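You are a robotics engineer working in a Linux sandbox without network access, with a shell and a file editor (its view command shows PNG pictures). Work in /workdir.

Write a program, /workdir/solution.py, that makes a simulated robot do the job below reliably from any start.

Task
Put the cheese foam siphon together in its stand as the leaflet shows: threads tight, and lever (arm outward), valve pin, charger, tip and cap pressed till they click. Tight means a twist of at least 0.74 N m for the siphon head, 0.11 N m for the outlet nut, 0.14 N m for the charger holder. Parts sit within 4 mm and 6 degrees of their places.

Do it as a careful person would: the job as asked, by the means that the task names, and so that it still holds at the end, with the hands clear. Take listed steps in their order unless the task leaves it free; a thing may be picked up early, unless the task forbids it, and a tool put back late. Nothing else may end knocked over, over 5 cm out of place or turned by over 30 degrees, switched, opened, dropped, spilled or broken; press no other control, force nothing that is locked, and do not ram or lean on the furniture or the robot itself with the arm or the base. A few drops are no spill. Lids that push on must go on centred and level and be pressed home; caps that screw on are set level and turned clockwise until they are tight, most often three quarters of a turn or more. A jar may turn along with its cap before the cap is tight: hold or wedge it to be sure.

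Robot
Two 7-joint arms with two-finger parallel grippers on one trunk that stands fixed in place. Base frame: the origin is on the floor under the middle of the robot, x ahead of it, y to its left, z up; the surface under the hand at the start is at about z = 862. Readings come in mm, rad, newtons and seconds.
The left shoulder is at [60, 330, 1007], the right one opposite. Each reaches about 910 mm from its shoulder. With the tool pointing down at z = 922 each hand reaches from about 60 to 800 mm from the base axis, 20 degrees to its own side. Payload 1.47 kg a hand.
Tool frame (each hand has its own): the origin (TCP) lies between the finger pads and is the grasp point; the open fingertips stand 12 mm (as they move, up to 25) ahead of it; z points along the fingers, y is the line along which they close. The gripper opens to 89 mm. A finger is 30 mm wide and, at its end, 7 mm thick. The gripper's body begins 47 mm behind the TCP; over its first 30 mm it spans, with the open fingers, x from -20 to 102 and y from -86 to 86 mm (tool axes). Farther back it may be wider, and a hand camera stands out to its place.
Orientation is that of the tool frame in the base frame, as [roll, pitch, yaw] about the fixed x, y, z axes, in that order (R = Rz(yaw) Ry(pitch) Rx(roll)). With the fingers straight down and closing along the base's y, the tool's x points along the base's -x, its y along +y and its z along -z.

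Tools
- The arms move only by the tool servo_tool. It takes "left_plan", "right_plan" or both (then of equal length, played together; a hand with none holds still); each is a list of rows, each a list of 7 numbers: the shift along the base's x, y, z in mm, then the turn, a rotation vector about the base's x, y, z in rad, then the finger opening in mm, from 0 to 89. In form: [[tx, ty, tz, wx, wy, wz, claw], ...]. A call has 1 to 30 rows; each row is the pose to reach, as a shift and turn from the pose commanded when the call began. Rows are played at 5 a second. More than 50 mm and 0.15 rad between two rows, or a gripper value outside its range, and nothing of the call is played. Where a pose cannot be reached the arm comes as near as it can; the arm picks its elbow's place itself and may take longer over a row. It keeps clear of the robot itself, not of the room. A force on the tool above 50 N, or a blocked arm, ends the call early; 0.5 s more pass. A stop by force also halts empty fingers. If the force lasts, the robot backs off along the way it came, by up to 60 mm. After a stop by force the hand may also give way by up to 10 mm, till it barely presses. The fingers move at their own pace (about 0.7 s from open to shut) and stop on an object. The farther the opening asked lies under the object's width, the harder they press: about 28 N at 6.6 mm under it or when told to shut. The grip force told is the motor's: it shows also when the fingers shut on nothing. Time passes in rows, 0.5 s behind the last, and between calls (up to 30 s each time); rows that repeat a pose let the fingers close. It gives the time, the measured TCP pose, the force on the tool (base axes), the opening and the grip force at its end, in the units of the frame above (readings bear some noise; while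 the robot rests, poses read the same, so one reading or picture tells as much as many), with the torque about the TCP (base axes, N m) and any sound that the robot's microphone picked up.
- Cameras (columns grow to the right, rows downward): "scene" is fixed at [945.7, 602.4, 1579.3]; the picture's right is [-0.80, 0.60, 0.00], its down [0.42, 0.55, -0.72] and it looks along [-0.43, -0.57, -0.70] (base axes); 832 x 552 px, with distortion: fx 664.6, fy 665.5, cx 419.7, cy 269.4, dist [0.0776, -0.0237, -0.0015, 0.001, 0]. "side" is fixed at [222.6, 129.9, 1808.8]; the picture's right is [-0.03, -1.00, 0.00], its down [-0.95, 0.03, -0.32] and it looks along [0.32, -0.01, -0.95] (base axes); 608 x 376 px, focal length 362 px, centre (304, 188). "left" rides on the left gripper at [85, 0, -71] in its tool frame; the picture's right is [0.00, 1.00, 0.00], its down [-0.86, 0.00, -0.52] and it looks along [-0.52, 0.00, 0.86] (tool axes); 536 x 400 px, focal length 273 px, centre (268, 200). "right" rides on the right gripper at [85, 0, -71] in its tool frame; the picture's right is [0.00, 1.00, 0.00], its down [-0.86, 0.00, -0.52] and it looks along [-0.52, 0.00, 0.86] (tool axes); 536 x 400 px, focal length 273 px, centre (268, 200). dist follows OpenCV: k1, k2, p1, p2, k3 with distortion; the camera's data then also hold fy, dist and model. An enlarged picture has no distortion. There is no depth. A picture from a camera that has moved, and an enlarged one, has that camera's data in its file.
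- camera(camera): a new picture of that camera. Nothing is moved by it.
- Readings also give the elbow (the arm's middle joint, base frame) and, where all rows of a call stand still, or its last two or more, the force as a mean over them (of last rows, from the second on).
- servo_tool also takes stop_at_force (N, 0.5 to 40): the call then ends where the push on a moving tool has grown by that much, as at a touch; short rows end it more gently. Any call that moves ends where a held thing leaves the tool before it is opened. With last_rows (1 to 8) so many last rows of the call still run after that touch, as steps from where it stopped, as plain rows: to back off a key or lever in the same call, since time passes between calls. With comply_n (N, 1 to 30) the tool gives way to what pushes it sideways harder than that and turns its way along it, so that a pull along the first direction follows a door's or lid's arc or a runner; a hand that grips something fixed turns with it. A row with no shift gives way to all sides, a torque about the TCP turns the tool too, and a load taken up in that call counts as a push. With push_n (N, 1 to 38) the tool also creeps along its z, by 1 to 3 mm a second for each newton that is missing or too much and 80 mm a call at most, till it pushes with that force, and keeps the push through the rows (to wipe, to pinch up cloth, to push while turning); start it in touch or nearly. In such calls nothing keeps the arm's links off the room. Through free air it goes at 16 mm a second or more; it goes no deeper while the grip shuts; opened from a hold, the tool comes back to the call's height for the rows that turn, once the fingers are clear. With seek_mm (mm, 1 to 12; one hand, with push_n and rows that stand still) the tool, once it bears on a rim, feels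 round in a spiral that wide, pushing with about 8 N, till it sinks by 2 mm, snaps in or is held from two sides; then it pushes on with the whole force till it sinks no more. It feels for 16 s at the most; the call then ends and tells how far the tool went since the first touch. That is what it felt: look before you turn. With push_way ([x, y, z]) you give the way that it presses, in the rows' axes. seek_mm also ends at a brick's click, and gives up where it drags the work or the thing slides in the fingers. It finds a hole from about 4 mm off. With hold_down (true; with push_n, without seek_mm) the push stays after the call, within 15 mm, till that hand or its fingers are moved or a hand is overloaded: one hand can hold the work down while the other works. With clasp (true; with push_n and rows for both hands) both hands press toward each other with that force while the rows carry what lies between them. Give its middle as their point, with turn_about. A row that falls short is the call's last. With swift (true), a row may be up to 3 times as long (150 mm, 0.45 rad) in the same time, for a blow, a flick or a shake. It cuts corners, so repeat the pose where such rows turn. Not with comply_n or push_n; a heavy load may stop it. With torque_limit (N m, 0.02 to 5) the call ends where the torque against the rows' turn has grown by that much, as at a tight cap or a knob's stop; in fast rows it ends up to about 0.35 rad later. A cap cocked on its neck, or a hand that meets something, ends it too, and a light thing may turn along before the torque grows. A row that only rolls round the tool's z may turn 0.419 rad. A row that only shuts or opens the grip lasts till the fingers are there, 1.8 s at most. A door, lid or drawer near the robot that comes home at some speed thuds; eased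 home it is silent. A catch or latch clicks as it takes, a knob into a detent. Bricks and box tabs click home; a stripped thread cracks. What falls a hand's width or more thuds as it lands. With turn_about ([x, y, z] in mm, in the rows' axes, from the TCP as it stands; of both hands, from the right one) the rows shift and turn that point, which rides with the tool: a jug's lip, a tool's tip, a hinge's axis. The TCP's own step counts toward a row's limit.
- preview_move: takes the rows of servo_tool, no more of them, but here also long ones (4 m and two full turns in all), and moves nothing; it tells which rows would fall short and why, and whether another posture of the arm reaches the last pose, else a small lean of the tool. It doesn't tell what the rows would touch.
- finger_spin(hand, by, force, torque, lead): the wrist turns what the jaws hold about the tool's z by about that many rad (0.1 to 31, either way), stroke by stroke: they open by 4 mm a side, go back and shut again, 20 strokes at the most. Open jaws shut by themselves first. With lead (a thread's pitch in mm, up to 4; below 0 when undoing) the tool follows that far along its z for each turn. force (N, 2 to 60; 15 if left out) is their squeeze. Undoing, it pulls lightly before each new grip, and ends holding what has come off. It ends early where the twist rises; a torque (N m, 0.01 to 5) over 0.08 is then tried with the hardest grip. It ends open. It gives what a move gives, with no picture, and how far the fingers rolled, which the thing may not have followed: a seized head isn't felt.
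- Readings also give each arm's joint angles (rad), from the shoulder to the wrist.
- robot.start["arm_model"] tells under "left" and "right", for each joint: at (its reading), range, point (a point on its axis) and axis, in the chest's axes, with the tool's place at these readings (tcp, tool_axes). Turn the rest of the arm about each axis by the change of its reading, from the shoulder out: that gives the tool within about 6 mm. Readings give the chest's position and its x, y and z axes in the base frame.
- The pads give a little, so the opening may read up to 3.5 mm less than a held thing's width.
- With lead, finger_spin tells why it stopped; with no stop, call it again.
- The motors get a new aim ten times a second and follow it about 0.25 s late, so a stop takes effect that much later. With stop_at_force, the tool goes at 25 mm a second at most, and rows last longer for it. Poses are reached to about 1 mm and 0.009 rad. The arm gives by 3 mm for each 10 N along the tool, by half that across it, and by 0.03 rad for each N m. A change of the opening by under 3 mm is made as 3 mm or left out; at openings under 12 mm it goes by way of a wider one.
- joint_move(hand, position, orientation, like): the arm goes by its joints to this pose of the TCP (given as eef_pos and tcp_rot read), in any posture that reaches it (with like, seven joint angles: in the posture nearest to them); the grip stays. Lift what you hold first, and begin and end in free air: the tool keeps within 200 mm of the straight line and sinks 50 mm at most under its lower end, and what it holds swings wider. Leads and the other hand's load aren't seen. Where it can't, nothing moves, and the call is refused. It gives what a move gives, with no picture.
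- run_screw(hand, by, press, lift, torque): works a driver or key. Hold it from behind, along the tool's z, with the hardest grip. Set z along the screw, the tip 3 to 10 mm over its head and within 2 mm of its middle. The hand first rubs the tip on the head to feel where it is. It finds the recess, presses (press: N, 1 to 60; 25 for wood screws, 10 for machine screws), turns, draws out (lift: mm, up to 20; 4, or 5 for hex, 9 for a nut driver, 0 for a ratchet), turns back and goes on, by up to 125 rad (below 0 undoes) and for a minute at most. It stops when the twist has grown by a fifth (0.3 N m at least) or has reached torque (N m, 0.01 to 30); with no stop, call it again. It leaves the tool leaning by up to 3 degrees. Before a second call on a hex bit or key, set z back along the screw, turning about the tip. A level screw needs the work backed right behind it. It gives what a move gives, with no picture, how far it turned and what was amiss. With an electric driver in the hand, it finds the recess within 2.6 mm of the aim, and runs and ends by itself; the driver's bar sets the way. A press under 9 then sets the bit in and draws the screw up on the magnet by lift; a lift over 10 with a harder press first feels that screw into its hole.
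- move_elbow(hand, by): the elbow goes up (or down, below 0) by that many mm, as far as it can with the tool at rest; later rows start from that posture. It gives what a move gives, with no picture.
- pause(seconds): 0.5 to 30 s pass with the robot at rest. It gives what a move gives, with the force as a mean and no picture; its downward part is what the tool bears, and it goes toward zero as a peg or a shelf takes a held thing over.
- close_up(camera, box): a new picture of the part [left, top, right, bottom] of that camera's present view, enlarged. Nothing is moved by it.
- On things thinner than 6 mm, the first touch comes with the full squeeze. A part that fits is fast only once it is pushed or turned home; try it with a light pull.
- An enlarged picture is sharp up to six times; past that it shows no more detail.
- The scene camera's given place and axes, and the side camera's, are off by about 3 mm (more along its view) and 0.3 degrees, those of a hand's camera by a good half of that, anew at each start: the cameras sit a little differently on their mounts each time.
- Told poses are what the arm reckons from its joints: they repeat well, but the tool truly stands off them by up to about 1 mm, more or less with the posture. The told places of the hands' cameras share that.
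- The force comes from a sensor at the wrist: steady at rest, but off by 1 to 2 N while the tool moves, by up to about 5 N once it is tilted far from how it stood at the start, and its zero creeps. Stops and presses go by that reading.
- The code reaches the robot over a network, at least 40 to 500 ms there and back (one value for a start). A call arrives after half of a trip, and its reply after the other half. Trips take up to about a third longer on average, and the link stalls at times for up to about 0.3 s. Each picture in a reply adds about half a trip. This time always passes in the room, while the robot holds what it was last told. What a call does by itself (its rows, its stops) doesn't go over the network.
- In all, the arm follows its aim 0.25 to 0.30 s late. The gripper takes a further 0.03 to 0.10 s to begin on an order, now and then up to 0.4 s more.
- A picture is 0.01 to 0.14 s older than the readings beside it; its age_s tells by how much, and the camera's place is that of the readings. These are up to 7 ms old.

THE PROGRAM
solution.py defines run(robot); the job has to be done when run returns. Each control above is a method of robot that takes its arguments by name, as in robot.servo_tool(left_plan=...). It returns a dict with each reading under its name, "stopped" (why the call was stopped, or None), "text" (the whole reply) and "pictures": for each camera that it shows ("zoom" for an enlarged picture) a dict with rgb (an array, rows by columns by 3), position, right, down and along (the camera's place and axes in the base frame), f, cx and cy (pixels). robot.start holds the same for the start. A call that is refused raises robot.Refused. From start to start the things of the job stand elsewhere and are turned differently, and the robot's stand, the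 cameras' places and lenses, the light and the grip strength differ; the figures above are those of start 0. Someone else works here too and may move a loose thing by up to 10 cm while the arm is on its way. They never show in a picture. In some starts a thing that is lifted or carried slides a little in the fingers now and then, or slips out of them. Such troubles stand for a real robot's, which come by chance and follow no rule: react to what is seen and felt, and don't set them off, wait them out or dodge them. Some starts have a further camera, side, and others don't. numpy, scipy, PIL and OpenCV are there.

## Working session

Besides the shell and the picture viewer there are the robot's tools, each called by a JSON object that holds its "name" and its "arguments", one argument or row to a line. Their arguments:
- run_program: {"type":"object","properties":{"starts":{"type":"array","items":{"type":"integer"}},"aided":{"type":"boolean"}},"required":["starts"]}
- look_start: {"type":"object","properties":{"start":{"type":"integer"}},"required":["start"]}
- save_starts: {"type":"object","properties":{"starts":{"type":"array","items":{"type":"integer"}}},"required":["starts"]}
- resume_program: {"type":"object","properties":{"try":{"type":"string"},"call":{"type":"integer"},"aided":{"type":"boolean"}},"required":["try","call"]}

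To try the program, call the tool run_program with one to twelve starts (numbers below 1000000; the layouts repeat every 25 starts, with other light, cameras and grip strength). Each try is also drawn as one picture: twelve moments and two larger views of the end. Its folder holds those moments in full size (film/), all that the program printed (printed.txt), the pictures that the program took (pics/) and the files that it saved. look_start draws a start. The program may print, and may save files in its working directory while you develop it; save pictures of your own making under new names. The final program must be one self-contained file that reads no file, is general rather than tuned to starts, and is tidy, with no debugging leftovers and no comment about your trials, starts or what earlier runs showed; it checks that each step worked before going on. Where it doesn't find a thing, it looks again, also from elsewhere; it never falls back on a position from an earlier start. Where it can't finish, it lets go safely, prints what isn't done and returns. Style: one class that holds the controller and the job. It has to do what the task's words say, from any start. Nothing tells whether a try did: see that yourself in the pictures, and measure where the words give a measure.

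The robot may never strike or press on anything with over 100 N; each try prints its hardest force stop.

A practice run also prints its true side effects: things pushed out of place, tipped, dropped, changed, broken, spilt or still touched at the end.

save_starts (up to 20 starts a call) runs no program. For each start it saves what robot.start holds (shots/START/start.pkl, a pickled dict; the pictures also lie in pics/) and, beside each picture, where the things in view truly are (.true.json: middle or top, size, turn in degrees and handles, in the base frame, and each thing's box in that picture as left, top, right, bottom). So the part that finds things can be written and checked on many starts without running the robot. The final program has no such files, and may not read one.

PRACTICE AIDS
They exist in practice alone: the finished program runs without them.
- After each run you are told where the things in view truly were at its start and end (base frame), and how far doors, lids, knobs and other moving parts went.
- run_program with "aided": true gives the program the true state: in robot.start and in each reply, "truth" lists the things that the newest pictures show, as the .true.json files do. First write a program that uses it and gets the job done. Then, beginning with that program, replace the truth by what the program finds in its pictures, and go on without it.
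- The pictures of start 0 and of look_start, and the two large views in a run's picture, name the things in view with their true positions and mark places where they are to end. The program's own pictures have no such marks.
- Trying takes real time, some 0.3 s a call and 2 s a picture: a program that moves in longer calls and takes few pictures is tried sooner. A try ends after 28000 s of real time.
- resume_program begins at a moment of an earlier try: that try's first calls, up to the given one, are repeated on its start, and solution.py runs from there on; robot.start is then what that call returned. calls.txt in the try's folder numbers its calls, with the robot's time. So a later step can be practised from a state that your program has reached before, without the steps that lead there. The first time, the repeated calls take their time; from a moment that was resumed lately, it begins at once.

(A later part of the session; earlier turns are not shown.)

{"name": "run_program", "arguments": {
  "starts": [222,223,224,225,226,227,228,246]
}}

```text
start 222: the program ran to its end; ended at 1281 s after 711 calls; force stops 0; side effects: none; picture: runs/039_start222/film.png
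truly, at the start (base frame, mm): siphon stand middle [370.0, -23.0, 881.0], turned -65.0 degrees; siphon bottle middle [586.0, 80.0, 934.0], turned -129.0 degrees; neck sieve middle [733.0, 73.0, 871.0], turned -78.0 degrees; head gasket middle [522.0, 199.0, 867.0], turned -4.0 degrees; siphon head middle [732.0, 182.0, 884.0], turned -54.0 degrees; siphon lever middle [521.0, -238.0, 868.0], turned -171.0 degrees; brass valve pin middle [633.0, 190.0, 866.0], turned -90.0 degrees; outlet nut middle [632.0, 12.0, 873.0], turned -64.0 degrees; gas charger middle [466.0, -110.0, 871.0], turned 163.0 degrees; charger holder middle [540.0, -41.0, 875.0], turned 144.0 degrees; foam tip middle [620.0, -124.0, 871.0], turned 114.0 degrees; tip cap middle [655.0, -59.0, 871.0], turned -132.0 degrees; small drying block middle [476.0, -193.0, 878.0], turned -135.0 degrees; leaflet middle [737.0, -295.0, 983.0], turned -147.0 degrees
truly, at the end (base frame, mm): siphon stand middle [370.0, -23.0, 881.0], turned -65.0 degrees; siphon bottle middle [369.0, -22.0, 942.0], turned -18.0 degrees; neck sieve middle [369.0, -22.0, 1010.0], turned -26.0 degrees; head gasket middle [369.0, -23.0, 1018.0], turned 28.0 degrees; siphon head middle [369.0, -22.0, 1025.0], turned 152.0 degrees; siphon lever middle [387.0, 6.0, 1031.0], turned 152.0 degrees; brass valve pin middle [384.0, -30.0, 1050.0], turned 37.0 degrees; outlet nut middle [384.0, -30.0, 1057.0], turned -52.0 degrees; gas charger middle [356.0, -15.0, 1067.0], turned -148.0 degrees; charger holder middle [356.0, -15.0, 1074.0], turned -35.0 degrees; foam tip middle [384.0, -30.0, 1088.0], turned -41.0 degrees; tip cap middle [384.0, -30.0, 1104.0], turned -23.0 degrees; small drying block middle [476.0, -193.0, 878.0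], turned -135.0 degrees
The head is tight at 0.98 N m.
The lever is pressed home, with a click.
The pin is pressed home, with a click.
The nut is tight at 0.20 N m.
The charger is pressed home, with a click.
The holder is tight at 0.22 N m.
The tip is pressed home, with a click.
The cap is pressed home, with a click.
The siphon is put together.

start 223: the program ran to its end; ended at 1552 s after 813 calls; force stops 0; side effects: none; picture: runs/039_start223/film.png
truly, at the start (base frame, mm): siphon stand middle [501.0, -28.0, 881.0], turned 133.0 degrees; siphon bottle middle [628.0, 82.0, 934.0], turned -43.0 degrees; neck sieve middle [686.0, 159.0, 871.0], turned 57.0 degrees; head gasket middle [622.0, 203.0, 867.0], turned 153.0 degrees; siphon head middle [658.0, -41.0, 884.0], turned 116.0 degrees; siphon lever middle [341.0, -37.0, 868.0], turned -81.0 degrees; brass valve pin middle [493.0, 152.0, 866.0], turned 10.0 degrees; outlet nut middle [385.0, -70.0, 873.0], turned -94.0 degrees; gas charger middle [528.0, -145.0, 871.0], turned 112.0 degrees; charger holder middle [359.0, -232.0, 875.0], turned -166.0 degrees; foam tip middle [296.0, -198.0, 871.0], turned 32.0 degrees; tip cap middle [306.0, -92.0, 871.0], turned -32.0 degrees; small drying block middle [525.0, -212.0, 878.0], turned -132.0 degrees; leaflet middle [734.0, -297.0, 983.0], turned -145.0 degrees
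truly, at the end (base frame, mm): siphon stand middle [501.0, -29.0, 881.0], turned 133.0 degrees; siphon bottle middle [501.0, -29.0, 942.0], turned 71.0 degrees; neck sieve middle [501.0, -29.0, 1010.0], turned 126.0 degrees; head gasket middle [501.0, -28.0, 1018.0], turned -152.0 degrees; siphon head middle [501.0, -29.0, 1025.0], turned 50.0 degrees; siphon lever middle [524.0, -53.0, 1031.0], turned 50.0 degrees; brass valve pin middle [490.0, -42.0, 1050.0], turned 160.0 degrees; outlet nut middle [490.0, -42.0, 1057.0], turned -158.0 degrees; gas charger middle [510.0, -18.0, 1067.0], turned 89.0 degrees; charger holder middle [511.0, -18.0, 1074.0], turned -126.0 degrees; foam tip middle [490.0, -42.0, 1088.0], turned -115.0 degrees; tip cap middle [490.0, -42.0, 1104.0], turned -25.0 degrees; small drying block middle [525.0, -212.0, 878.0], turned -132.0 degrees
The head is tight at 0.98 N m.
The lever is pressed home, with a click.
The pin is pressed home, with a click.
The nut is tight at 0.18 N m.
The charger is pressed home, with a click.
The holder is tight at 0.24 N m.
The tip is pressed home, with a click.
The cap is pressed home, with a click.
The siphon is put together.

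start 224: the program ran to its end; ended at 1229 s after 752 calls; force stops 0; side effects: none; picture: runs/039_start224/film.png
truly, at the start (base frame, mm): siphon stand middle [409.0, -77.0, 881.0], turned -134.0 degrees; siphon bottle middle [620.0, -8.0, 934.0], turned -131.0 degrees; neck sieve middle [738.0, 277.0, 871.0], turned 53.0 degrees; head gasket middle [639.0, 241.0, 867.0], turned -62.0 degrees; siphon head middle [476.0, 42.0, 884.0], turned -75.0 degrees; siphon lever middle [493.0, -141.0, 873.0], turned -129.0 degrees; brass valve pin middle [500.0, -31.0, 866.0], turned -28.0 degrees; outlet nut middle [773.0, 95.0, 873.0], turned -67.0 degrees; gas charger middle [414.0, -218.0, 871.0], turned 114.0 degrees; charger holder middle [530.0, -240.0, 875.0], turned 66.0 degrees; foam tip middle [350.0, -176.0, 871.0], turned -170.0 degrees; tip cap middle [535.0, 82.0, 871.0], turned 109.0 degrees; small drying block middle [526.0, -126.0, 878.0], turned -140.0 degrees
truly, at the end (base frame, mm): siphon stand middle [409.0, -77.0, 881.0], turned -134.0 degrees; siphon bottle middle [409.0, -76.0, 942.0], turned -127.0 degrees; neck sieve middle [409.0, -77.0, 1010.0], turned -33.0 degrees; head gasket middle [408.0, -77.0, 1018.0], turned -135.0 degrees; siphon head middle [409.0, -76.0, 1025.0], turned 47.0 degrees; siphon lever middle [431.0, -101.0, 1031.0], turned 47.0 degrees; brass valve pin middle [397.0, -89.0, 1050.0], turned 104.0 degrees; outlet nut middle [397.0, -89.0, 1057.0], turned -39.0 degrees; gas charger middle [419.0, -66.0, 1067.0], turned -48.0 degrees; charger holder middle [419.0, -65.0, 1074.0], turned -33.0 degrees; foam tip middle [397.0, -89.0, 1088.0], turned -91.0 degrees; tip cap middle [397.0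, -89.0, 1104.0], turned -164.0 degrees
The head is tight at 0.98 N m.
The lever is pressed home, with a click.
The pin is pressed home, with a click.
The nut is tight at 0.19 N m.
The charger is pressed home, with a click.
The holder is tight at 0.22 N m.
The tip is pressed home, with a click.
The cap is pressed home, with a click.
The siphon is put together.

start 225: the program ran to its end; ended at 1247 s after 775 calls; force stops 0; side effects: none; picture: runs/039_start225/film.png
truly, at the start (base frame, mm): siphon stand middle [494.0, 105.0, 881.0], turned 10.0 degrees; siphon bottle middle [791.0, 278.0, 934.0], turned -74.0 degrees; neck sieve middle [822.0, 172.0, 871.0], turned -28.0 degrees; head gasket middle [695.0, 217.0, 867.0], turned 59.0 degrees; siphon head middle [656.0, 135.0, 884.0], turned 135.0 degrees; siphon lever middle [633.0, -83.0, 868.0], turned 147.0 degrees; brass valve pin middle [491.0, -64.0, 866.0], turned 75.0 degrees; outlet nut middle [614.0, -33.0, 873.0], turned 93.0 degrees; gas charger middle [306.0, -104.0, 871.0], turned 146.0 degrees; charger holder middle [338.0, -17.0, 875.0], turned 37.0 degrees; foam tip middle [406.0, -157.0, 871.0], turned 119.0 degrees; tip cap middle [388.0, -70.0, 871.0], turned 2.0 degrees; small drying block middle [511.0, -158.0, 878.0], turned -135.0 degrees
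truly, at the end (base frame, mm): siphon stand middle [494.0, 105.0, 881.0], turned 10.0 degrees; siphon bottle middle [494.0, 105.0, 942.0], turned -41.0 degrees; neck sieve middle [494.0, 105.0, 1010.0], turned 33.0 degrees; head gasket middle [493.0, 105.0, 1018.0], turned 134.0 degrees; siphon head middle [494.0, 105.0, 1025.0], turned 28.0 degrees; siphon lever middle [507.0, 74.0, 1031.0], turned 28.0 degrees; brass valve pin middle [479.0, 97.0, 1050.0], turned 97.0 degrees; outlet nut middle [479.0, 97.0, 1057.0], turned -149.0 degrees; gas charger middle [507.0, 112.0, 1067.0], turned -65.0 degrees; charger holder middle [507.0, 112.0, 1074.0], turned 66.0 degrees; foam tip middle [479.0, 97.0, 1088.0], turned -108.0 degrees; tip cap middle [479.0, 97.0, 1104.0], turned 116.0 degrees
The gasket has slipped from the fingers.
The head is tight at 0.96 N m.
The lever is pressed home, with a click.
The pin is pressed home, with a click.
The nut is tight at 0.31 N m.
The charger is pressed home, with a click.
The holder is tight at 0.22 N m.
The tip is pressed home, with a click.
The cap is pressed home, with a click.
The siphon is put together.

start 226: the program ran to its end; ended at 1282 s after 724 calls; force stops 0; side effects: none; picture: runs/039_start226/film.png
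truly, at the start (base frame, mm): siphon stand middle [523.0, -28.0, 881.0], turned -135.0 degrees; siphon bottle middle [590.0, -129.0, 934.0], turned 140.0 degrees; neck sieve middle [671.0, 19.0, 871.0], turned -21.0 degrees; head gasket middle [570.0, 215.0, 867.0], turned 143.0 degrees; siphon head middle [754.0, 66.0, 884.0], turned 24.0 degrees; siphon lever middle [253.0, -174.0, 868.0], turned 90.0 degrees; brass valve pin middle [310.0, -59.0, 866.0], turned 68.0 degrees; outlet nut middle [449.0, 38.0, 873.0], turned 1.0 degrees; gas charger middle [638.0, -57.0, 871.0], turned 71.0 degrees; charger holder middle [308.0, -282.0, 875.0], turned 134.0 degrees; foam tip middle [329.0, -119.0, 871.0], turned -144.0 degrees; tip cap middle [385.0, 50.0, 871.0], turned 79.0 degrees; small drying block middle [441.0, -228.0, 878.0], turned -135.0 degrees
truly, at the end (base frame, mm): siphon stand middle [492.0, -44.0, 881.0], turned -136.0 degrees; siphon bottle middle [491.0, -44.0, 942.0], turned 54.0 degrees; neck sieve middle [491.0, -44.0, 1010.0], turned -109.0 degrees; head gasket middle [491.0, -45.0, 1018.0], turned 6.0 degrees; siphon head middle [491.0, -44.0, 1025.0], turned 75.0 degrees; siphon lever middle [523.0, -55.0, 1031.0], turned 75.0 degrees; brass valve pin middle [487.0, -60.0, 1050.0], turned -107.0 degrees; outlet nut middle [487.0, -60.0, 1057.0], turned 153.0 degrees; gas charger middle [495.0, -29.0, 1067.0], turned 58.0 degrees; charger holder middle [495.0, -29.0, 1074.0], turned -113.0 degrees; foam tip middle [487.0, -60.0, 1088.0], turned -104.0 degrees; tip cap middle [487.0, -60.0, 1104.0], turned 93.0 degrees; small drying block middle [441.0, -228.0, 878.0], turned -135.0 degrees; leaflet middle [704.0, -309.0, 983.0],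 turned -141.0 degrees
The head is tight at 0.97 N m.
The lever is pressed home, with a click.
The pin is pressed home, with a click.
The nut is tight at 0.20 N m.
The charger is pressed home, with a click.
The holder is tight at 0.22 N m.
The tip is pressed home, with a click.
The cap is pressed home, with a click.
The siphon is put together.

start 227: the program ran to its end; ended at 1264 s after 774 calls; force stops 0; side effects: none; picture: runs/039_start227/film.png
truly, at the start (base frame, mm): siphon stand middle [563.0, -36.0, 881.0], turned -139.0 degrees; siphon bottle middle [813.0, 0.0, 934.0], turned 5.0 degrees; neck sieve middle [658.0, 164.0, 871.0], turned 106.0 degrees; head gasket middle [474.0, 44.0, 867.0], turned -44.0 degrees; siphon head middle [691.0, 42.0, 884.0], turned -104.0 degrees; siphon lever middle [405.0, -116.0, 868.0], turned 109.0 degrees; brass valve pin middle [531.0, 73.0, 866.0], turned 1.0 degrees; outlet nut middle [737.0, -51.0, 873.0], turned 78.0 degrees; gas charger middle [546.0, -257.0, 871.0], turned -74.0 degrees; charger holder middle [676.0, -107.0, 875.0], turned -160.0 degrees; foam tip middle [438.0, -4.0, 871.0], turned 102.0 degrees; tip cap middle [355.0, -43.0, 871.0], turned -77.0 degrees; small drying block middle [489.0, -241.0, 878.0], turned -129.0 degrees
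truly, at the end (base frame, mm): siphon stand middle [512.0, -67.0, 881.0], turned -140.0 degrees; siphon bottle middle [511.0, -66.0, 942.0], turned 91.0 degrees; neck sieve middle [512.0, -66.0, 1010.0], turned 123.0 degrees; head gasket middle [513.0, -66.0, 1018.0], turned -18.0 degrees; siphon head middle [511.0, -66.0, 1025.0], turned 100.0 degrees; siphon lever middle [545.0, -64.0, 1031.0], turned 99.0 degrees; brass valve pin middle [514.0, -83.0, 1050.0], turned -101.0 degrees; outlet nut middle [514.0, -83.0, 1057.0], turned 163.0 degrees; gas charger middle [509.0, -51.0, 1067.0], turned -52.0 degrees; charger holder middle [509.0, -51.0, 1074.0], turned -89.0 degrees; foam tip middle [514.0, -83.0, 1088.0], turned -86.0 degrees; tip cap middle [514.0, -83.0, 1104.0], turned -22.0 degrees; small drying block middle [489.0, -241.0, 878.0], turned -129.0 degrees
The head is tight at 0.95 N m.
The head is tight at 1.01 N m.
The lever is pressed home, with a click.
The pin is pressed home, with a click.
The nut is tight at 0.20 N m.
The charger is pressed home, with a click.
The holder is tight at 0.23 N m.
The tip is pressed home, with a click.
The cap is pressed home, with a click.
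The siphon is put together.

start 228: the program ran to its end; ended at 1485 s after 734 calls; force stops 0; side effects: none; picture: runs/039_start228/film.png
truly, at the start (base frame, mm): siphon stand middle [503.0, 63.0, 881.0], turned 111.0 degrees; siphon bottle middle [565.0, -77.0, 934.0], turned 71.0 degrees; neck sieve middle [578.0, 165.0, 871.0], turned -133.0 degrees; head gasket middle [374.0, -37.0, 867.0], turned 50.0 degrees; siphon head middle [700.0, 145.0, 884.0], turned 45.0 degrees; siphon lever middle [247.0, -206.0, 868.0], turned 152.0 degrees; brass valve pin middle [644.0, -13.0, 866.0], turned -33.0 degrees; outlet nut middle [311.0, -69.0, 873.0], turned 178.0 degrees; gas charger middle [298.0, -184.0, 871.0], turned -56.0 degrees; charger holder middle [478.0, -269.0, 875.0], turned -14.0 degrees; foam tip middle [515.0, -165.0, 871.0], turned 167.0 degrees; tip cap middle [341.0, -146.0, 871.0], turned -33.0 degrees; small drying block middle [379.0, -220.0, 878.0], turned -139.0 degrees
truly, at the end (base frame, mm): siphon stand middle [503.0, 64.0, 881.0], turned 110.0 degrees; siphon bottle middle [504.0, 63.0, 942.0], turned -94.0 degrees; neck sieve middle [504.0, 62.0, 1010.0], turned 29.0 degrees; head gasket middle [504.0, 63.0, 1018.0], turned -124.0 degrees; siphon head middle [504.0, 63.0, 1025.0], turned 26.0 degrees; siphon lever middle [516.0, 32.0, 1031.0], turned 28.0 degrees; brass valve pin middle [489.0, 56.0, 1050.0], turned -109.0 degrees; outlet nut middle [489.0, 56.0, 1057.0], turned -165.0 degrees; gas charger middle [517.0, 70.0, 1067.0], turned -81.0 degrees; charger holder middle [517.0, 70.0, 1074.0], turned -59.0 degrees; foam tip middle [489.0, 56.0, 1088.0], turned -150.0 degrees; tip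 cap middle [489.0, 56.0, 1104.0], turned -128.0 degrees; small drying block middle [379.0, -220.0, 878.0], turned -139.0 degrees; leaflet middle [683.0, -328.0, 983.0], turned -133.0 degrees
The head is tight at 1.06 N m.
The lever is pressed home, with a click.
The pin is pressed home, with a click.
The nut is tight at 0.20 N m.
The charger is pressed home, with a click.
The holder is tight at 0.22 N m.
The tip is pressed home, with a click.
The cap is pressed home, with a click.
The siphon is put together.

start 246: the program ran to its end; ended at 1300 s after 708 calls; force stops 0; side effects: none; picture: runs/039_start246/film.png
truly, at the start (base frame, mm): siphon stand middle [507.0, -14.0, 881.0], turned -98.0 degrees; siphon bottle middle [656.0, -68.0, 934.0], turned -100.0 degrees; neck sieve middle [728.0, 47.0, 871.0], turned -36.0 degrees; head gasket middle [700.0, 145.0, 867.0], turned 167.0 degrees; siphon head middle [584.0, 156.0, 884.0], turned -94.0 degrees; siphon lever middle [277.0, -214.0, 868.0], turned 178.0 degrees; brass valve pin middle [362.0, 33.0, 866.0], turned -134.0 degrees; outlet nut middle [351.0, -49.0, 873.0], turned 61.0 degrees; gas charger middle [354.0, -260.0, 876.0], turned 129.0 degrees; charger holder middle [549.0, -169.0, 875.0], turned 129.0 degrees; foam tip middle [381.0, -134.0, 871.0], turned 149.0 degrees; tip cap middle [486.0, 133.0, 871.0], turned -1.0 degrees; small drying block middle [438.0, -235.0, 878.0], turned -142.0 degrees; leaflet middle [759.0, -284.0, 983.0], turned -134.0 degrees
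truly, at the end (base frame, mm): siphon stand middle [480.0, -32.0, 881.0], turned -98.0 degrees; siphon bottle middle [480.0, -31.0, 942.0], turned -50.0 degrees; neck sieve middle [479.0, -31.0, 1010.0], turned -29.0 degrees; head gasket middle [479.0, -32.0, 1018.0], turned 161.0 degrees; siphon head middle [480.0, -31.0, 1025.0], turned 79.0 degrees; siphon lever middle [512.0, -40.0, 1031.0], turned 78.0 degrees; brass valve pin middle [476.0, -47.0, 1050.0], turned -105.0 degrees; outlet nut middle [476.0, -47.0, 1057.0], turned 175.0 degrees; gas charger middle [483.0, -16.0, 1067.0], turned -113.0 degrees; charger holder middle [483.0, -16.0, 1074.0], turned -80.0 degrees; foam tip middle [476.0, -47.0, 1088.0], turned -100.0 degrees; tip cap middle [476.0, -47.0, 1104.0], turned 35.0 degrees; small drying block middle [438.0, -235.0, 878.0], turned -142.0 degrees
The head is tight at 0.95 N m.
The lever is pressed home, with a click.
The pin is pressed home, with a click.
The nut is tight at 0.20 N m.
The charger is pressed home, with a click.
The holder is tight at 0.23 N m.
The tip is pressed home, with a click.
The cap is pressed home, with a click.
The siphon is put together.
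```

```bash
cd /workdir; cmp solution.py tmp/final_v5.py; du -sh runs | cut -f1; df -h /workdir | tail -1
```

```text
2.8G
/dev/vda        252G  4.3G   77G   6% /
```

{"name": "run_program", "arguments": {
  "starts": [229,230,232,233,234,235,236,237]
}}

```text
start 229: the program ran to its end; ended at 1153 s after 680 calls; force stops 0; side effects: none; picture: runs/040_start229/film.png
truly, at the start (base frame, mm): siphon stand middle [390.0, -50.0, 881.0], turned -90.0 degrees; siphon bottle middle [277.0, 100.0, 934.0], turned 89.0 degrees; neck sieve middle [425.0, 180.0, 871.0], turned 136.0 degrees; head gasket middle [367.0, 109.0, 867.0], turned 169.0 degrees; siphon head middle [257.0, 7.0, 884.0], turned 109.0 degrees; siphon lever middle [520.0, 52.0, 868.0], turned -67.0 degrees; brass valve pin middle [310.0, -23.0, 866.0], turned 170.0 degrees; outlet nut middle [256.0, -269.0, 873.0], turned 179.0 degrees; gas charger middle [513.0, -82.0, 871.0], turned -152.0 degrees; charger holder middle [296.0, -110.0, 875.0], turned 92.0 degrees; foam tip middle [543.0, -188.0, 871.0], turned -111.0 degrees; tip cap middle [373.0, -188.0, 871.0], turned 40.0 degrees; small drying block middle [473.0, -250.0, 878.0], turned -90.0 degrees; leaflet middle [707.0, -65.0, 983.0], turned -91.0 degrees
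truly, at the end (base frame, mm): siphon stand middle [390.0, -50.0, 881.0], turned -90.0 degrees; siphon bottle middle [391.0, -50.0, 942.0], turned 59.0 degrees; neck sieve middle [390.0, -50.0, 1010.0], turned 126.0 degrees; head gasket middle [390.0, -51.0, 1018.0], turned 147.0 degrees; siphon head middle [391.0, -50.0, 1025.0], turned -95.0 degrees; siphon lever middle [358.0, -44.0, 1031.0], turned -96.0 degrees; brass valve pin middle [393.0, -34.0, 1050.0], turned 49.0 degrees; outlet nut middle [393.0, -34.0, 1057.0], turned -178.0 degrees; gas charger middle [390.0, -65.0, 1067.0], turned -79.0 degrees; charger holder middle [390.0, -65.0, 1074.0], turned -29.0 degrees; foam tip middle [393.0, -34.0, 1088.0], turned 54.0 degrees; tip cap middle [393.0, -34.0, 1104.0], turned 109.0 degrees; small drying block middle [473.0, -250.0, 878.0], turned -90.0 degrees
The head is tight at 1.05 N m.
The lever is pressed home, with a click.
The pin is pressed home, with a click.
The nut is tight at 0.19 N m.
The charger is pressed home, with a click.
The holder is tight at 0.22 N m.
The tip is pressed home, with a click.
The cap is pressed home, with a click.
The siphon is put together.

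start 230: the program ran to its end; ended at 1527 s after 906 calls; force stops 0; side effects: none; picture: runs/040_start230/film.png
truly, at the start (base frame, mm): siphon stand middle [513.0, 6.0, 881.0], turned -142.0 degrees; siphon bottle middle [616.0, -84.0, 934.0], turned 100.0 degrees; neck sieve middle [394.0, 79.0, 871.0], turned -178.0 degrees; head gasket middle [734.0, 32.0, 867.0], turned 93.0 degrees; siphon head middle [792.0, 165.0, 884.0], turned -62.0 degrees; siphon lever middle [508.0, -236.0, 868.0], turned -56.0 degrees; brass valve pin middle [647.0, 32.0, 866.0], turned -172.0 degrees; outlet nut middle [685.0, 249.0, 873.0], turned 4.0 degrees; gas charger middle [318.0, -43.0, 871.0], turned 21.0 degrees; charger holder middle [394.0, -117.0, 875.0], turned -171.0 degrees; foam tip middle [558.0, 158.0, 871.0], turned 21.0 degrees; tip cap middle [614.0, 170.0, 871.0], turned -71.0 degrees; small drying block middle [453.0, -228.0, 878.0], turned -130.0 degrees
truly, at the end (base frame, mm): siphon stand middle [481.0, -22.0, 881.0], turned -138.0 degrees; siphon bottle middle [480.0, -21.0, 942.0], turned -52.0 degrees; neck sieve middle [480.0, -21.0, 1010.0], turned 18.0 degrees; head gasket middle [479.0, -21.0, 1018.0], turned 1.0 degrees; siphon head middle [480.0, -21.0, 1025.0], turned -93.0 degrees; siphon lever middle [446.0, -16.0, 1031.0], turned -94.0 degrees; brass valve pin middle [481.0, -4.0, 1050.0], turned 51.0 degrees; outlet nut middle [481.0, -4.0, 1057.0], turned -48.0 degrees; gas charger middle [479.0, -37.0, 1067.0], turned -88.0 degrees; charger holder middle [479.0, -36.0, 1074.0], turned -66.0 degrees; foam tip middle [481.0, -4.0, 1088.0], turned 85.0 degrees; tip cap middle [481.0, -4.0, 1104.0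], turned -101.0 degrees; small drying block middle [453.0, -228.0, 878.0], turned -130.0 degrees
The head is tight at 0.95 N m.
The lever is pressed home, with a click.
The pin is pressed home, with a click.
The nut is tight at 0.25 N m.
The charger is pressed home, with a click.
The holder is tight at 0.22 N m.
The tip is pressed home, with a click.
The cap has slipped from the fingers.
The cap is pressed home, with a click.
The siphon is put together.

start 232: the program ran to its end; ended at 1328 s after 752 calls; force stops 0; side effects: none; picture: runs/040_start232/film.png
truly, at the start (base frame, mm): siphon stand middle [344.0, -46.0, 881.0], turned 137.0 degrees; siphon bottle middle [697.0, 201.0, 934.0], turned -129.0 degrees; neck sieve middle [698.0, 48.0, 871.0], turned -137.0 degrees; head gasket middle [787.0, 121.0, 867.0], turned -149.0 degrees; siphon head middle [632.0, 253.0, 884.0], turned 126.0 degrees; siphon lever middle [436.0, -55.0, 868.0], turned 120.0 degrees; brass valve pin middle [525.0, -20.0, 866.0], turned -101.0 degrees; outlet nut middle [619.0, -149.0, 873.0], turned 108.0 degrees; gas charger middle [614.0, 65.0, 871.0], turned -111.0 degrees; charger holder middle [685.0, -83.0, 875.0], turned 25.0 degrees; foam tip middle [517.0, 128.0, 871.0], turned -15.0 degrees; tip cap middle [586.0, 209.0, 871.0], turned -133.0 degrees; small drying block middle [511.0, -158.0, 878.0], turned -135.0 degrees
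truly, at the end (base frame, mm): siphon stand middle [344.0, -46.0, 881.0], turned 137.0 degrees; siphon bottle middle [345.0, -46.0, 942.0], turned -26.0 degrees; neck sieve middle [345.0, -45.0, 1010.0], turned -153.0 degrees; head gasket middle [346.0, -45.0, 1018.0], turned 180.0 degrees; siphon head middle [345.0, -46.0, 1025.0], turned -96.0 degrees; siphon lever middle [312.0, -39.0, 1031.0], turned -99.0 degrees; brass valve pin middle [347.0, -29.0, 1050.0], turned 42.0 degrees; outlet nut middle [347.0, -29.0, 1057.0], turned -109.0 degrees; gas charger middle [344.0, -61.0, 1067.0], turned -79.0 degrees; charger holder middle [344.0, -61.0, 1074.0], turned -74.0 degrees; foam tip middle [347.0, -29.0, 1088.0], turned 82.0 degrees; tip cap middle [347.0, -29.0, 1104.0], turned -108.0 degrees
The head is tight at 0.93 N m.
The lever is pressed home, with a click.
The pin is pressed home, with a click.
The nut is tight at 0.21 N m.
The charger is pressed home, with a click.
The holder is tight at 0.22 N m.
The tip is pressed home, with a click.
The cap is pressed home, with a click.
The siphon is put together.

start 233: the program ran to its end; ended at 1221 s after 713 calls; force stops 0; side effects: none; picture: runs/040_start233/film.png
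truly, at the start (base frame, mm): siphon stand middle [697.0, -13.0, 881.0], turned 58.0 degrees; siphon bottle middle [534.0, 283.0, 934.0], turned 171.0 degrees; neck sieve middle [489.0, -201.0, 871.0], turned 80.0 degrees; head gasket middle [583.0, 196.0, 867.0], turned -114.0 degrees; siphon head middle [669.0, 219.0, 884.0], turned -179.0 degrees; siphon lever middle [655.0, 108.0, 868.0], turned -51.0 degrees; brass valve pin middle [570.0, -208.0, 866.0], turned -33.0 degrees; outlet nut middle [504.0, -266.0, 873.0], turned 84.0 degrees; gas charger middle [685.0, 116.0, 871.0], turned 71.0 degrees; charger holder middle [641.0, -171.0, 875.0], turned -98.0 degrees; foam tip middle [551.0, -75.0, 871.0], turned -157.0 degrees; tip cap middle [533.0, 15.0, 871.0], turned 135.0 degrees
truly, at the end (base frame, mm): siphon stand middle [508.0, 66.0, 881.0], turned 58.0 degrees; siphon bottle middle [509.0, 67.0, 942.0], turned 84.0 degrees; neck sieve middle [510.0, 67.0, 1010.0], turned 109.0 degrees; head gasket middle [510.0, 66.0, 1018.0], turned 170.0 degrees; siphon head middle [509.0, 67.0, 1025.0], turned -77.0 degrees; siphon lever middle [476.0, 63.0, 1031.0], turned -78.0 degrees; brass valve pin middle [505.0, 84.0, 1050.0], turned -66.0 degrees; outlet nut middle [505.0, 84.0, 1057.0], turned -162.0 degrees; gas charger middle [513.0, 53.0, 1067.0], turned -65.0 degrees; charger holder middle [513.0, 53.0, 1074.0], turned -66.0 degrees; foam tip middle [505.0, 84.0, 1088.0], turned 103.0 degrees; tip cap middle [505.0, 84.0, 1104.0], turned 91.0 degrees
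The head is tight at 1.07 N m.
The lever is pressed home, with a click.
The pin is pressed home, with a click.
The nut is tight at 0.19 N m.
The charger is pressed home, with a click.
The holder is tight at 0.22 N m.
The tip is pressed home, with a click.
The cap is pressed home, with a click.
The siphon is put together.

start 234: the program ran to its end; ended at 1435 s after 797 calls; force stops 0; side effects: none; picture: runs/040_start234/film.png
truly, at the start (base frame, mm): siphon stand middle [603.0, -80.0, 881.0], turned 37.0 degrees; siphon bottle middle [671.0, -176.0, 934.0], turned 137.0 degrees; neck sieve middle [538.0, 12.0, 871.0], turned -112.0 degrees; head gasket middle [797.0, 8.0, 867.0], turned -166.0 degrees; siphon head middle [721.0, 164.0, 884.0], turned -44.0 degrees; siphon lever middle [449.0, -268.0, 868.0], turned -54.0 degrees; brass valve pin middle [368.0, -106.0, 866.0], turned 159.0 degrees; outlet nut middle [477.0, -51.0, 873.0], turned 45.0 degrees; gas charger middle [508.0, -159.0, 871.0], turned 177.0 degrees; charger holder middle [613.0, 83.0, 875.0], turned -79.0 degrees; foam tip middle [782.0, -108.0, 871.0], turned 80.0 degrees; tip cap middle [369.0, -198.0, 871.0], turned -32.0 degrees; small drying block middle [547.0, -264.0, 878.0], turned -135.0 degrees
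truly, at the end (base frame, mm): siphon stand middle [475.0, -143.0, 881.0], turned 36.0 degrees; siphon bottle middle [474.0, -142.0, 942.0], turned 160.0 degrees; neck sieve middle [474.0, -142.0, 1010.0], turned -125.0 degrees; head gasket middle [474.0, -141.0, 1018.0], turned 145.0 degrees; siphon head middle [474.0, -142.0, 1025.0], turned 80.0 degrees; siphon lever middle [507.0, -150.0, 1031.0], turned 81.0 degrees; brass valve pin middle [471.0, -158.0, 1050.0], turned -113.0 degrees; outlet nut middle [471.0, -158.0, 1057.0], turned 173.0 degrees; gas charger middle [477.0, -127.0, 1067.0], turned 67.0 degrees; charger holder middle [477.0, -127.0, 1074.0], turned 85.0 degrees; foam tip middle [471.0, -158.0, 1088.0], turned -82.0 degrees; tip cap middle [471.0, -158.0, 1104.0], turned 51.0 degrees; small drying block middle [547.0, -264.0, 878.0], turned -135.0 degrees
The gasket has slipped from the fingers.
The head is tight at 0.92 N m.
The lever is pressed home, with a click.
The pin is pressed home, with a click.
The nut is tight at 0.19 N m.
The charger is pressed home, with a click.
The holder is tight at 0.24 N m.
The tip is pressed home, with a click.
The cap is pressed home, with a click.
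The siphon is put together.

start 235: the program ran to its end; ended at 1265 s after 723 calls; force stops 0; side effects: none; picture: runs/040_start235/film.png
truly, at the start (base frame, mm): siphon stand middle [517.0, 92.0, 881.0], turned -167.0 degrees; siphon bottle middle [485.0, 235.0, 934.0], turned -145.0 degrees; neck sieve middle [493.0, 366.0, 871.0], turned 92.0 degrees; head gasket middle [406.0, -26.0, 867.0], turned 19.0 degrees; siphon head middle [587.0, 298.0, 884.0], turned 101.0 degrees; siphon lever middle [627.0, 72.0, 868.0], turned 152.0 degrees; brass valve pin middle [496.0, -17.0, 866.0], turned -142.0 degrees; outlet nut middle [401.0, 141.0, 873.0], turned 65.0 degrees; gas charger middle [652.0, 220.0, 871.0], turned 141.0 degrees; charger holder middle [489.0, -83.0, 875.0], turned 3.0 degrees; foam tip middle [414.0, -172.0, 871.0], turned -139.0 degrees; tip cap middle [382.0, 250.0, 871.0], turned 14.0 degrees; small drying block middle [623.0, -100.0, 878.0], turned -90.0 degrees
truly, at the end (base frame, mm): siphon stand middle [517.0, 92.0, 881.0], turned -167.0 degrees; siphon bottle middle [516.0, 91.0, 942.0], turned -146.0 degrees; neck sieve middle [516.0, 90.0, 1010.0], turned 52.0 degrees; head gasket middle [516.0, 91.0, 1018.0], turned 33.0 degrees; siphon head middle [516.0, 91.0, 1025.0], turned -108.0 degrees; siphon lever middle [485.0, 104.0, 1031.0], turned -109.0 degrees; brass valve pin middle [521.0, 107.0, 1050.0], turned 62.0 degrees; outlet nut middle [521.0, 107.0, 1057.0], turned -24.0 degrees; gas charger middle [512.0, 77.0, 1067.0], turned 74.0 degrees; charger holder middle [512.0, 77.0, 1074.0], turned -101.0 degrees; foam tip middle [522.0, 107.0, 1088.0], turned 83.0 degrees; tip cap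 middle [522.0, 107.0, 1104.0], turned -93.0 degrees
The head is tight at 0.99 N m.
The lever is pressed home, with a click.
The pin is pressed home, with a click.
The nut is tight at 0.18 N m.
The charger is pressed home, with a click.
The holder is tight at 0.23 N m.
The tip is pressed home, with a click.
The cap is pressed home, with a click.
The siphon is put together.

start 236: the program ran to its end; ended at 1858 s after 981 calls; force stops 0; side effects: none; picture: runs/040_start236/film.png
truly, at the start (base frame, mm): siphon stand middle [625.0, -47.0, 881.0], turned 81.0 degrees; siphon bottle middle [470.0, -145.0, 934.0], turned 36.0 degrees; neck sieve middle [448.0, 45.0, 871.0], turned 148.0 degrees; head gasket middle [661.0, 246.0, 867.0], turned 137.0 degrees; siphon head middle [580.0, 115.0, 884.0], turned 117.0 degrees; siphon lever middle [713.0, -103.0, 868.0], turned 112.0 degrees; brass valve pin middle [548.0, 55.0, 866.0], turned 67.0 degrees; outlet nut middle [585.0, -253.0, 873.0], turned 77.0 degrees; gas charger middle [421.0, -56.0, 871.0], turned -80.0 degrees; charger holder middle [490.0, 0.0, 875.0], turned -145.0 degrees; foam tip middle [357.0, -156.0, 871.0], turned -137.0 degrees; tip cap middle [647.0, -192.0, 871.0], turned 90.0 degrees; small drying block middle [511.0, -228.0, 878.0], turned -135.0 degrees
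truly, at the end (base frame, mm): siphon stand middle [518.0, -89.0, 881.0], turned 81.0 degrees; siphon bottle middle [517.0, -90.0, 942.0], turned 158.0 degrees; neck sieve middle [518.0, -90.0, 1010.0], turned -79.0 degrees; head gasket middle [518.0, -91.0, 1018.0], turned -92.0 degrees; siphon head middle [517.0, -90.0, 1025.0], turned 72.0 degrees; siphon lever middle [548.0, -103.0, 1031.0], turned 72.0 degrees; brass valve pin middle [512.0, -106.0, 1050.0], turned -107.0 degrees; outlet nut middle [512.0, -106.0, 1057.0], turned 172.0 degrees; gas charger middle [522.0, -76.0, 1067.0], turned 73.0 degrees; charger holder middle [522.0, -76.0, 1074.0], turned 82.0 degrees; foam tip middle [512.0, -106.0, 1088.0], turned 77.0 degrees; tip cap middle [512.0, -106.0, 1104.0], turned 148.0 degrees; small drying block middle [511.0, -228.0, 878.0], turned -135.0 degrees
The head is tight at 0.98 N m.
The lever is pressed home, with a click.
The pin is pressed home, with a click.
The nut is tight at 0.18 N m.
The charger is pressed home, with a click.
The holder is tight at 0.22 N m.
The tip has slipped from the fingers.
The tip is pressed home, with a click.
The cap is pressed home, with a click.
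The siphon is put together.

start 237: the program ran to its end; ended at 1316 s after 776 calls; force stops 0; side effects: none; picture: runs/040_start237/film.png
truly, at the start (base frame, mm): siphon stand middle [466.0, -16.0, 881.0], turned 128.0 degrees; siphon bottle middle [793.0, 115.0, 934.0], turned 70.0 degrees; neck sieve middle [558.0, 59.0, 871.0], turned 176.0 degrees; head gasket middle [720.0, 197.0, 867.0], turned 120.0 degrees; siphon head middle [659.0, 52.0, 884.0], turned 132.0 degrees; siphon lever middle [672.0, -196.0, 868.0], turned -99.0 degrees; brass valve pin middle [626.0, -136.0, 866.0], turned 138.0 degrees; outlet nut middle [723.0, -45.0, 873.0], turned 27.0 degrees; gas charger middle [620.0, -53.0, 871.0], turned -55.0 degrees; charger holder middle [356.0, -114.0, 875.0], turned 53.0 degrees; foam tip middle [522.0, -107.0, 871.0], turned -4.0 degrees; tip cap middle [421.0, -216.0, 871.0], turned -58.0 degrees; small drying block middle [511.0, -228.0, 878.0], turned -135.0 degrees
truly, at the end (base frame, mm): siphon stand middle [466.0, -16.0, 881.0], turned 128.0 degrees; siphon bottle middle [466.0, -15.0, 942.0], turned -156.0 degrees; neck sieve middle [466.0, -15.0, 1010.0], turned -6.0 degrees; head gasket middle [465.0, -15.0, 1018.0], turned -77.0 degrees; siphon head middle [466.0, -15.0, 1025.0], turned 128.0 degrees; siphon lever middle [494.0, 3.0, 1031.0], turned 128.0 degrees; brass valve pin middle [477.0, -29.0, 1050.0], turned -80.0 degrees; outlet nut middle [477.0, -29.0, 1057.0], turned 169.0 degrees; gas charger middle [457.0, -3.0, 1067.0], turned 103.0 degrees; charger holder middle [457.0, -3.0, 1074.0], turned 121.0 degrees; foam tip middle [477.0, -29.0, 1088.0], turned -69.0 degrees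; tip cap middle [477.0, -29.0, 1104.0], turned 37.0 degrees; small drying block middle [511.0, -228.0, 878.0], turned -135.0 degrees
The head is tight at 1.04 N m.
The lever is pressed home, with a click.
The pin is pressed home, with a click.
The nut is tight at 0.20 N m.
The charger is pressed home, with a click.
The holder is tight at 0.22 N m.
The tip is pressed home, with a click.
The cap is pressed home, with a click.
The siphon is put together.
```

```bash
cd /workdir; cmp solution.py tmp/final_v5.py
```

```text
(no output)
```

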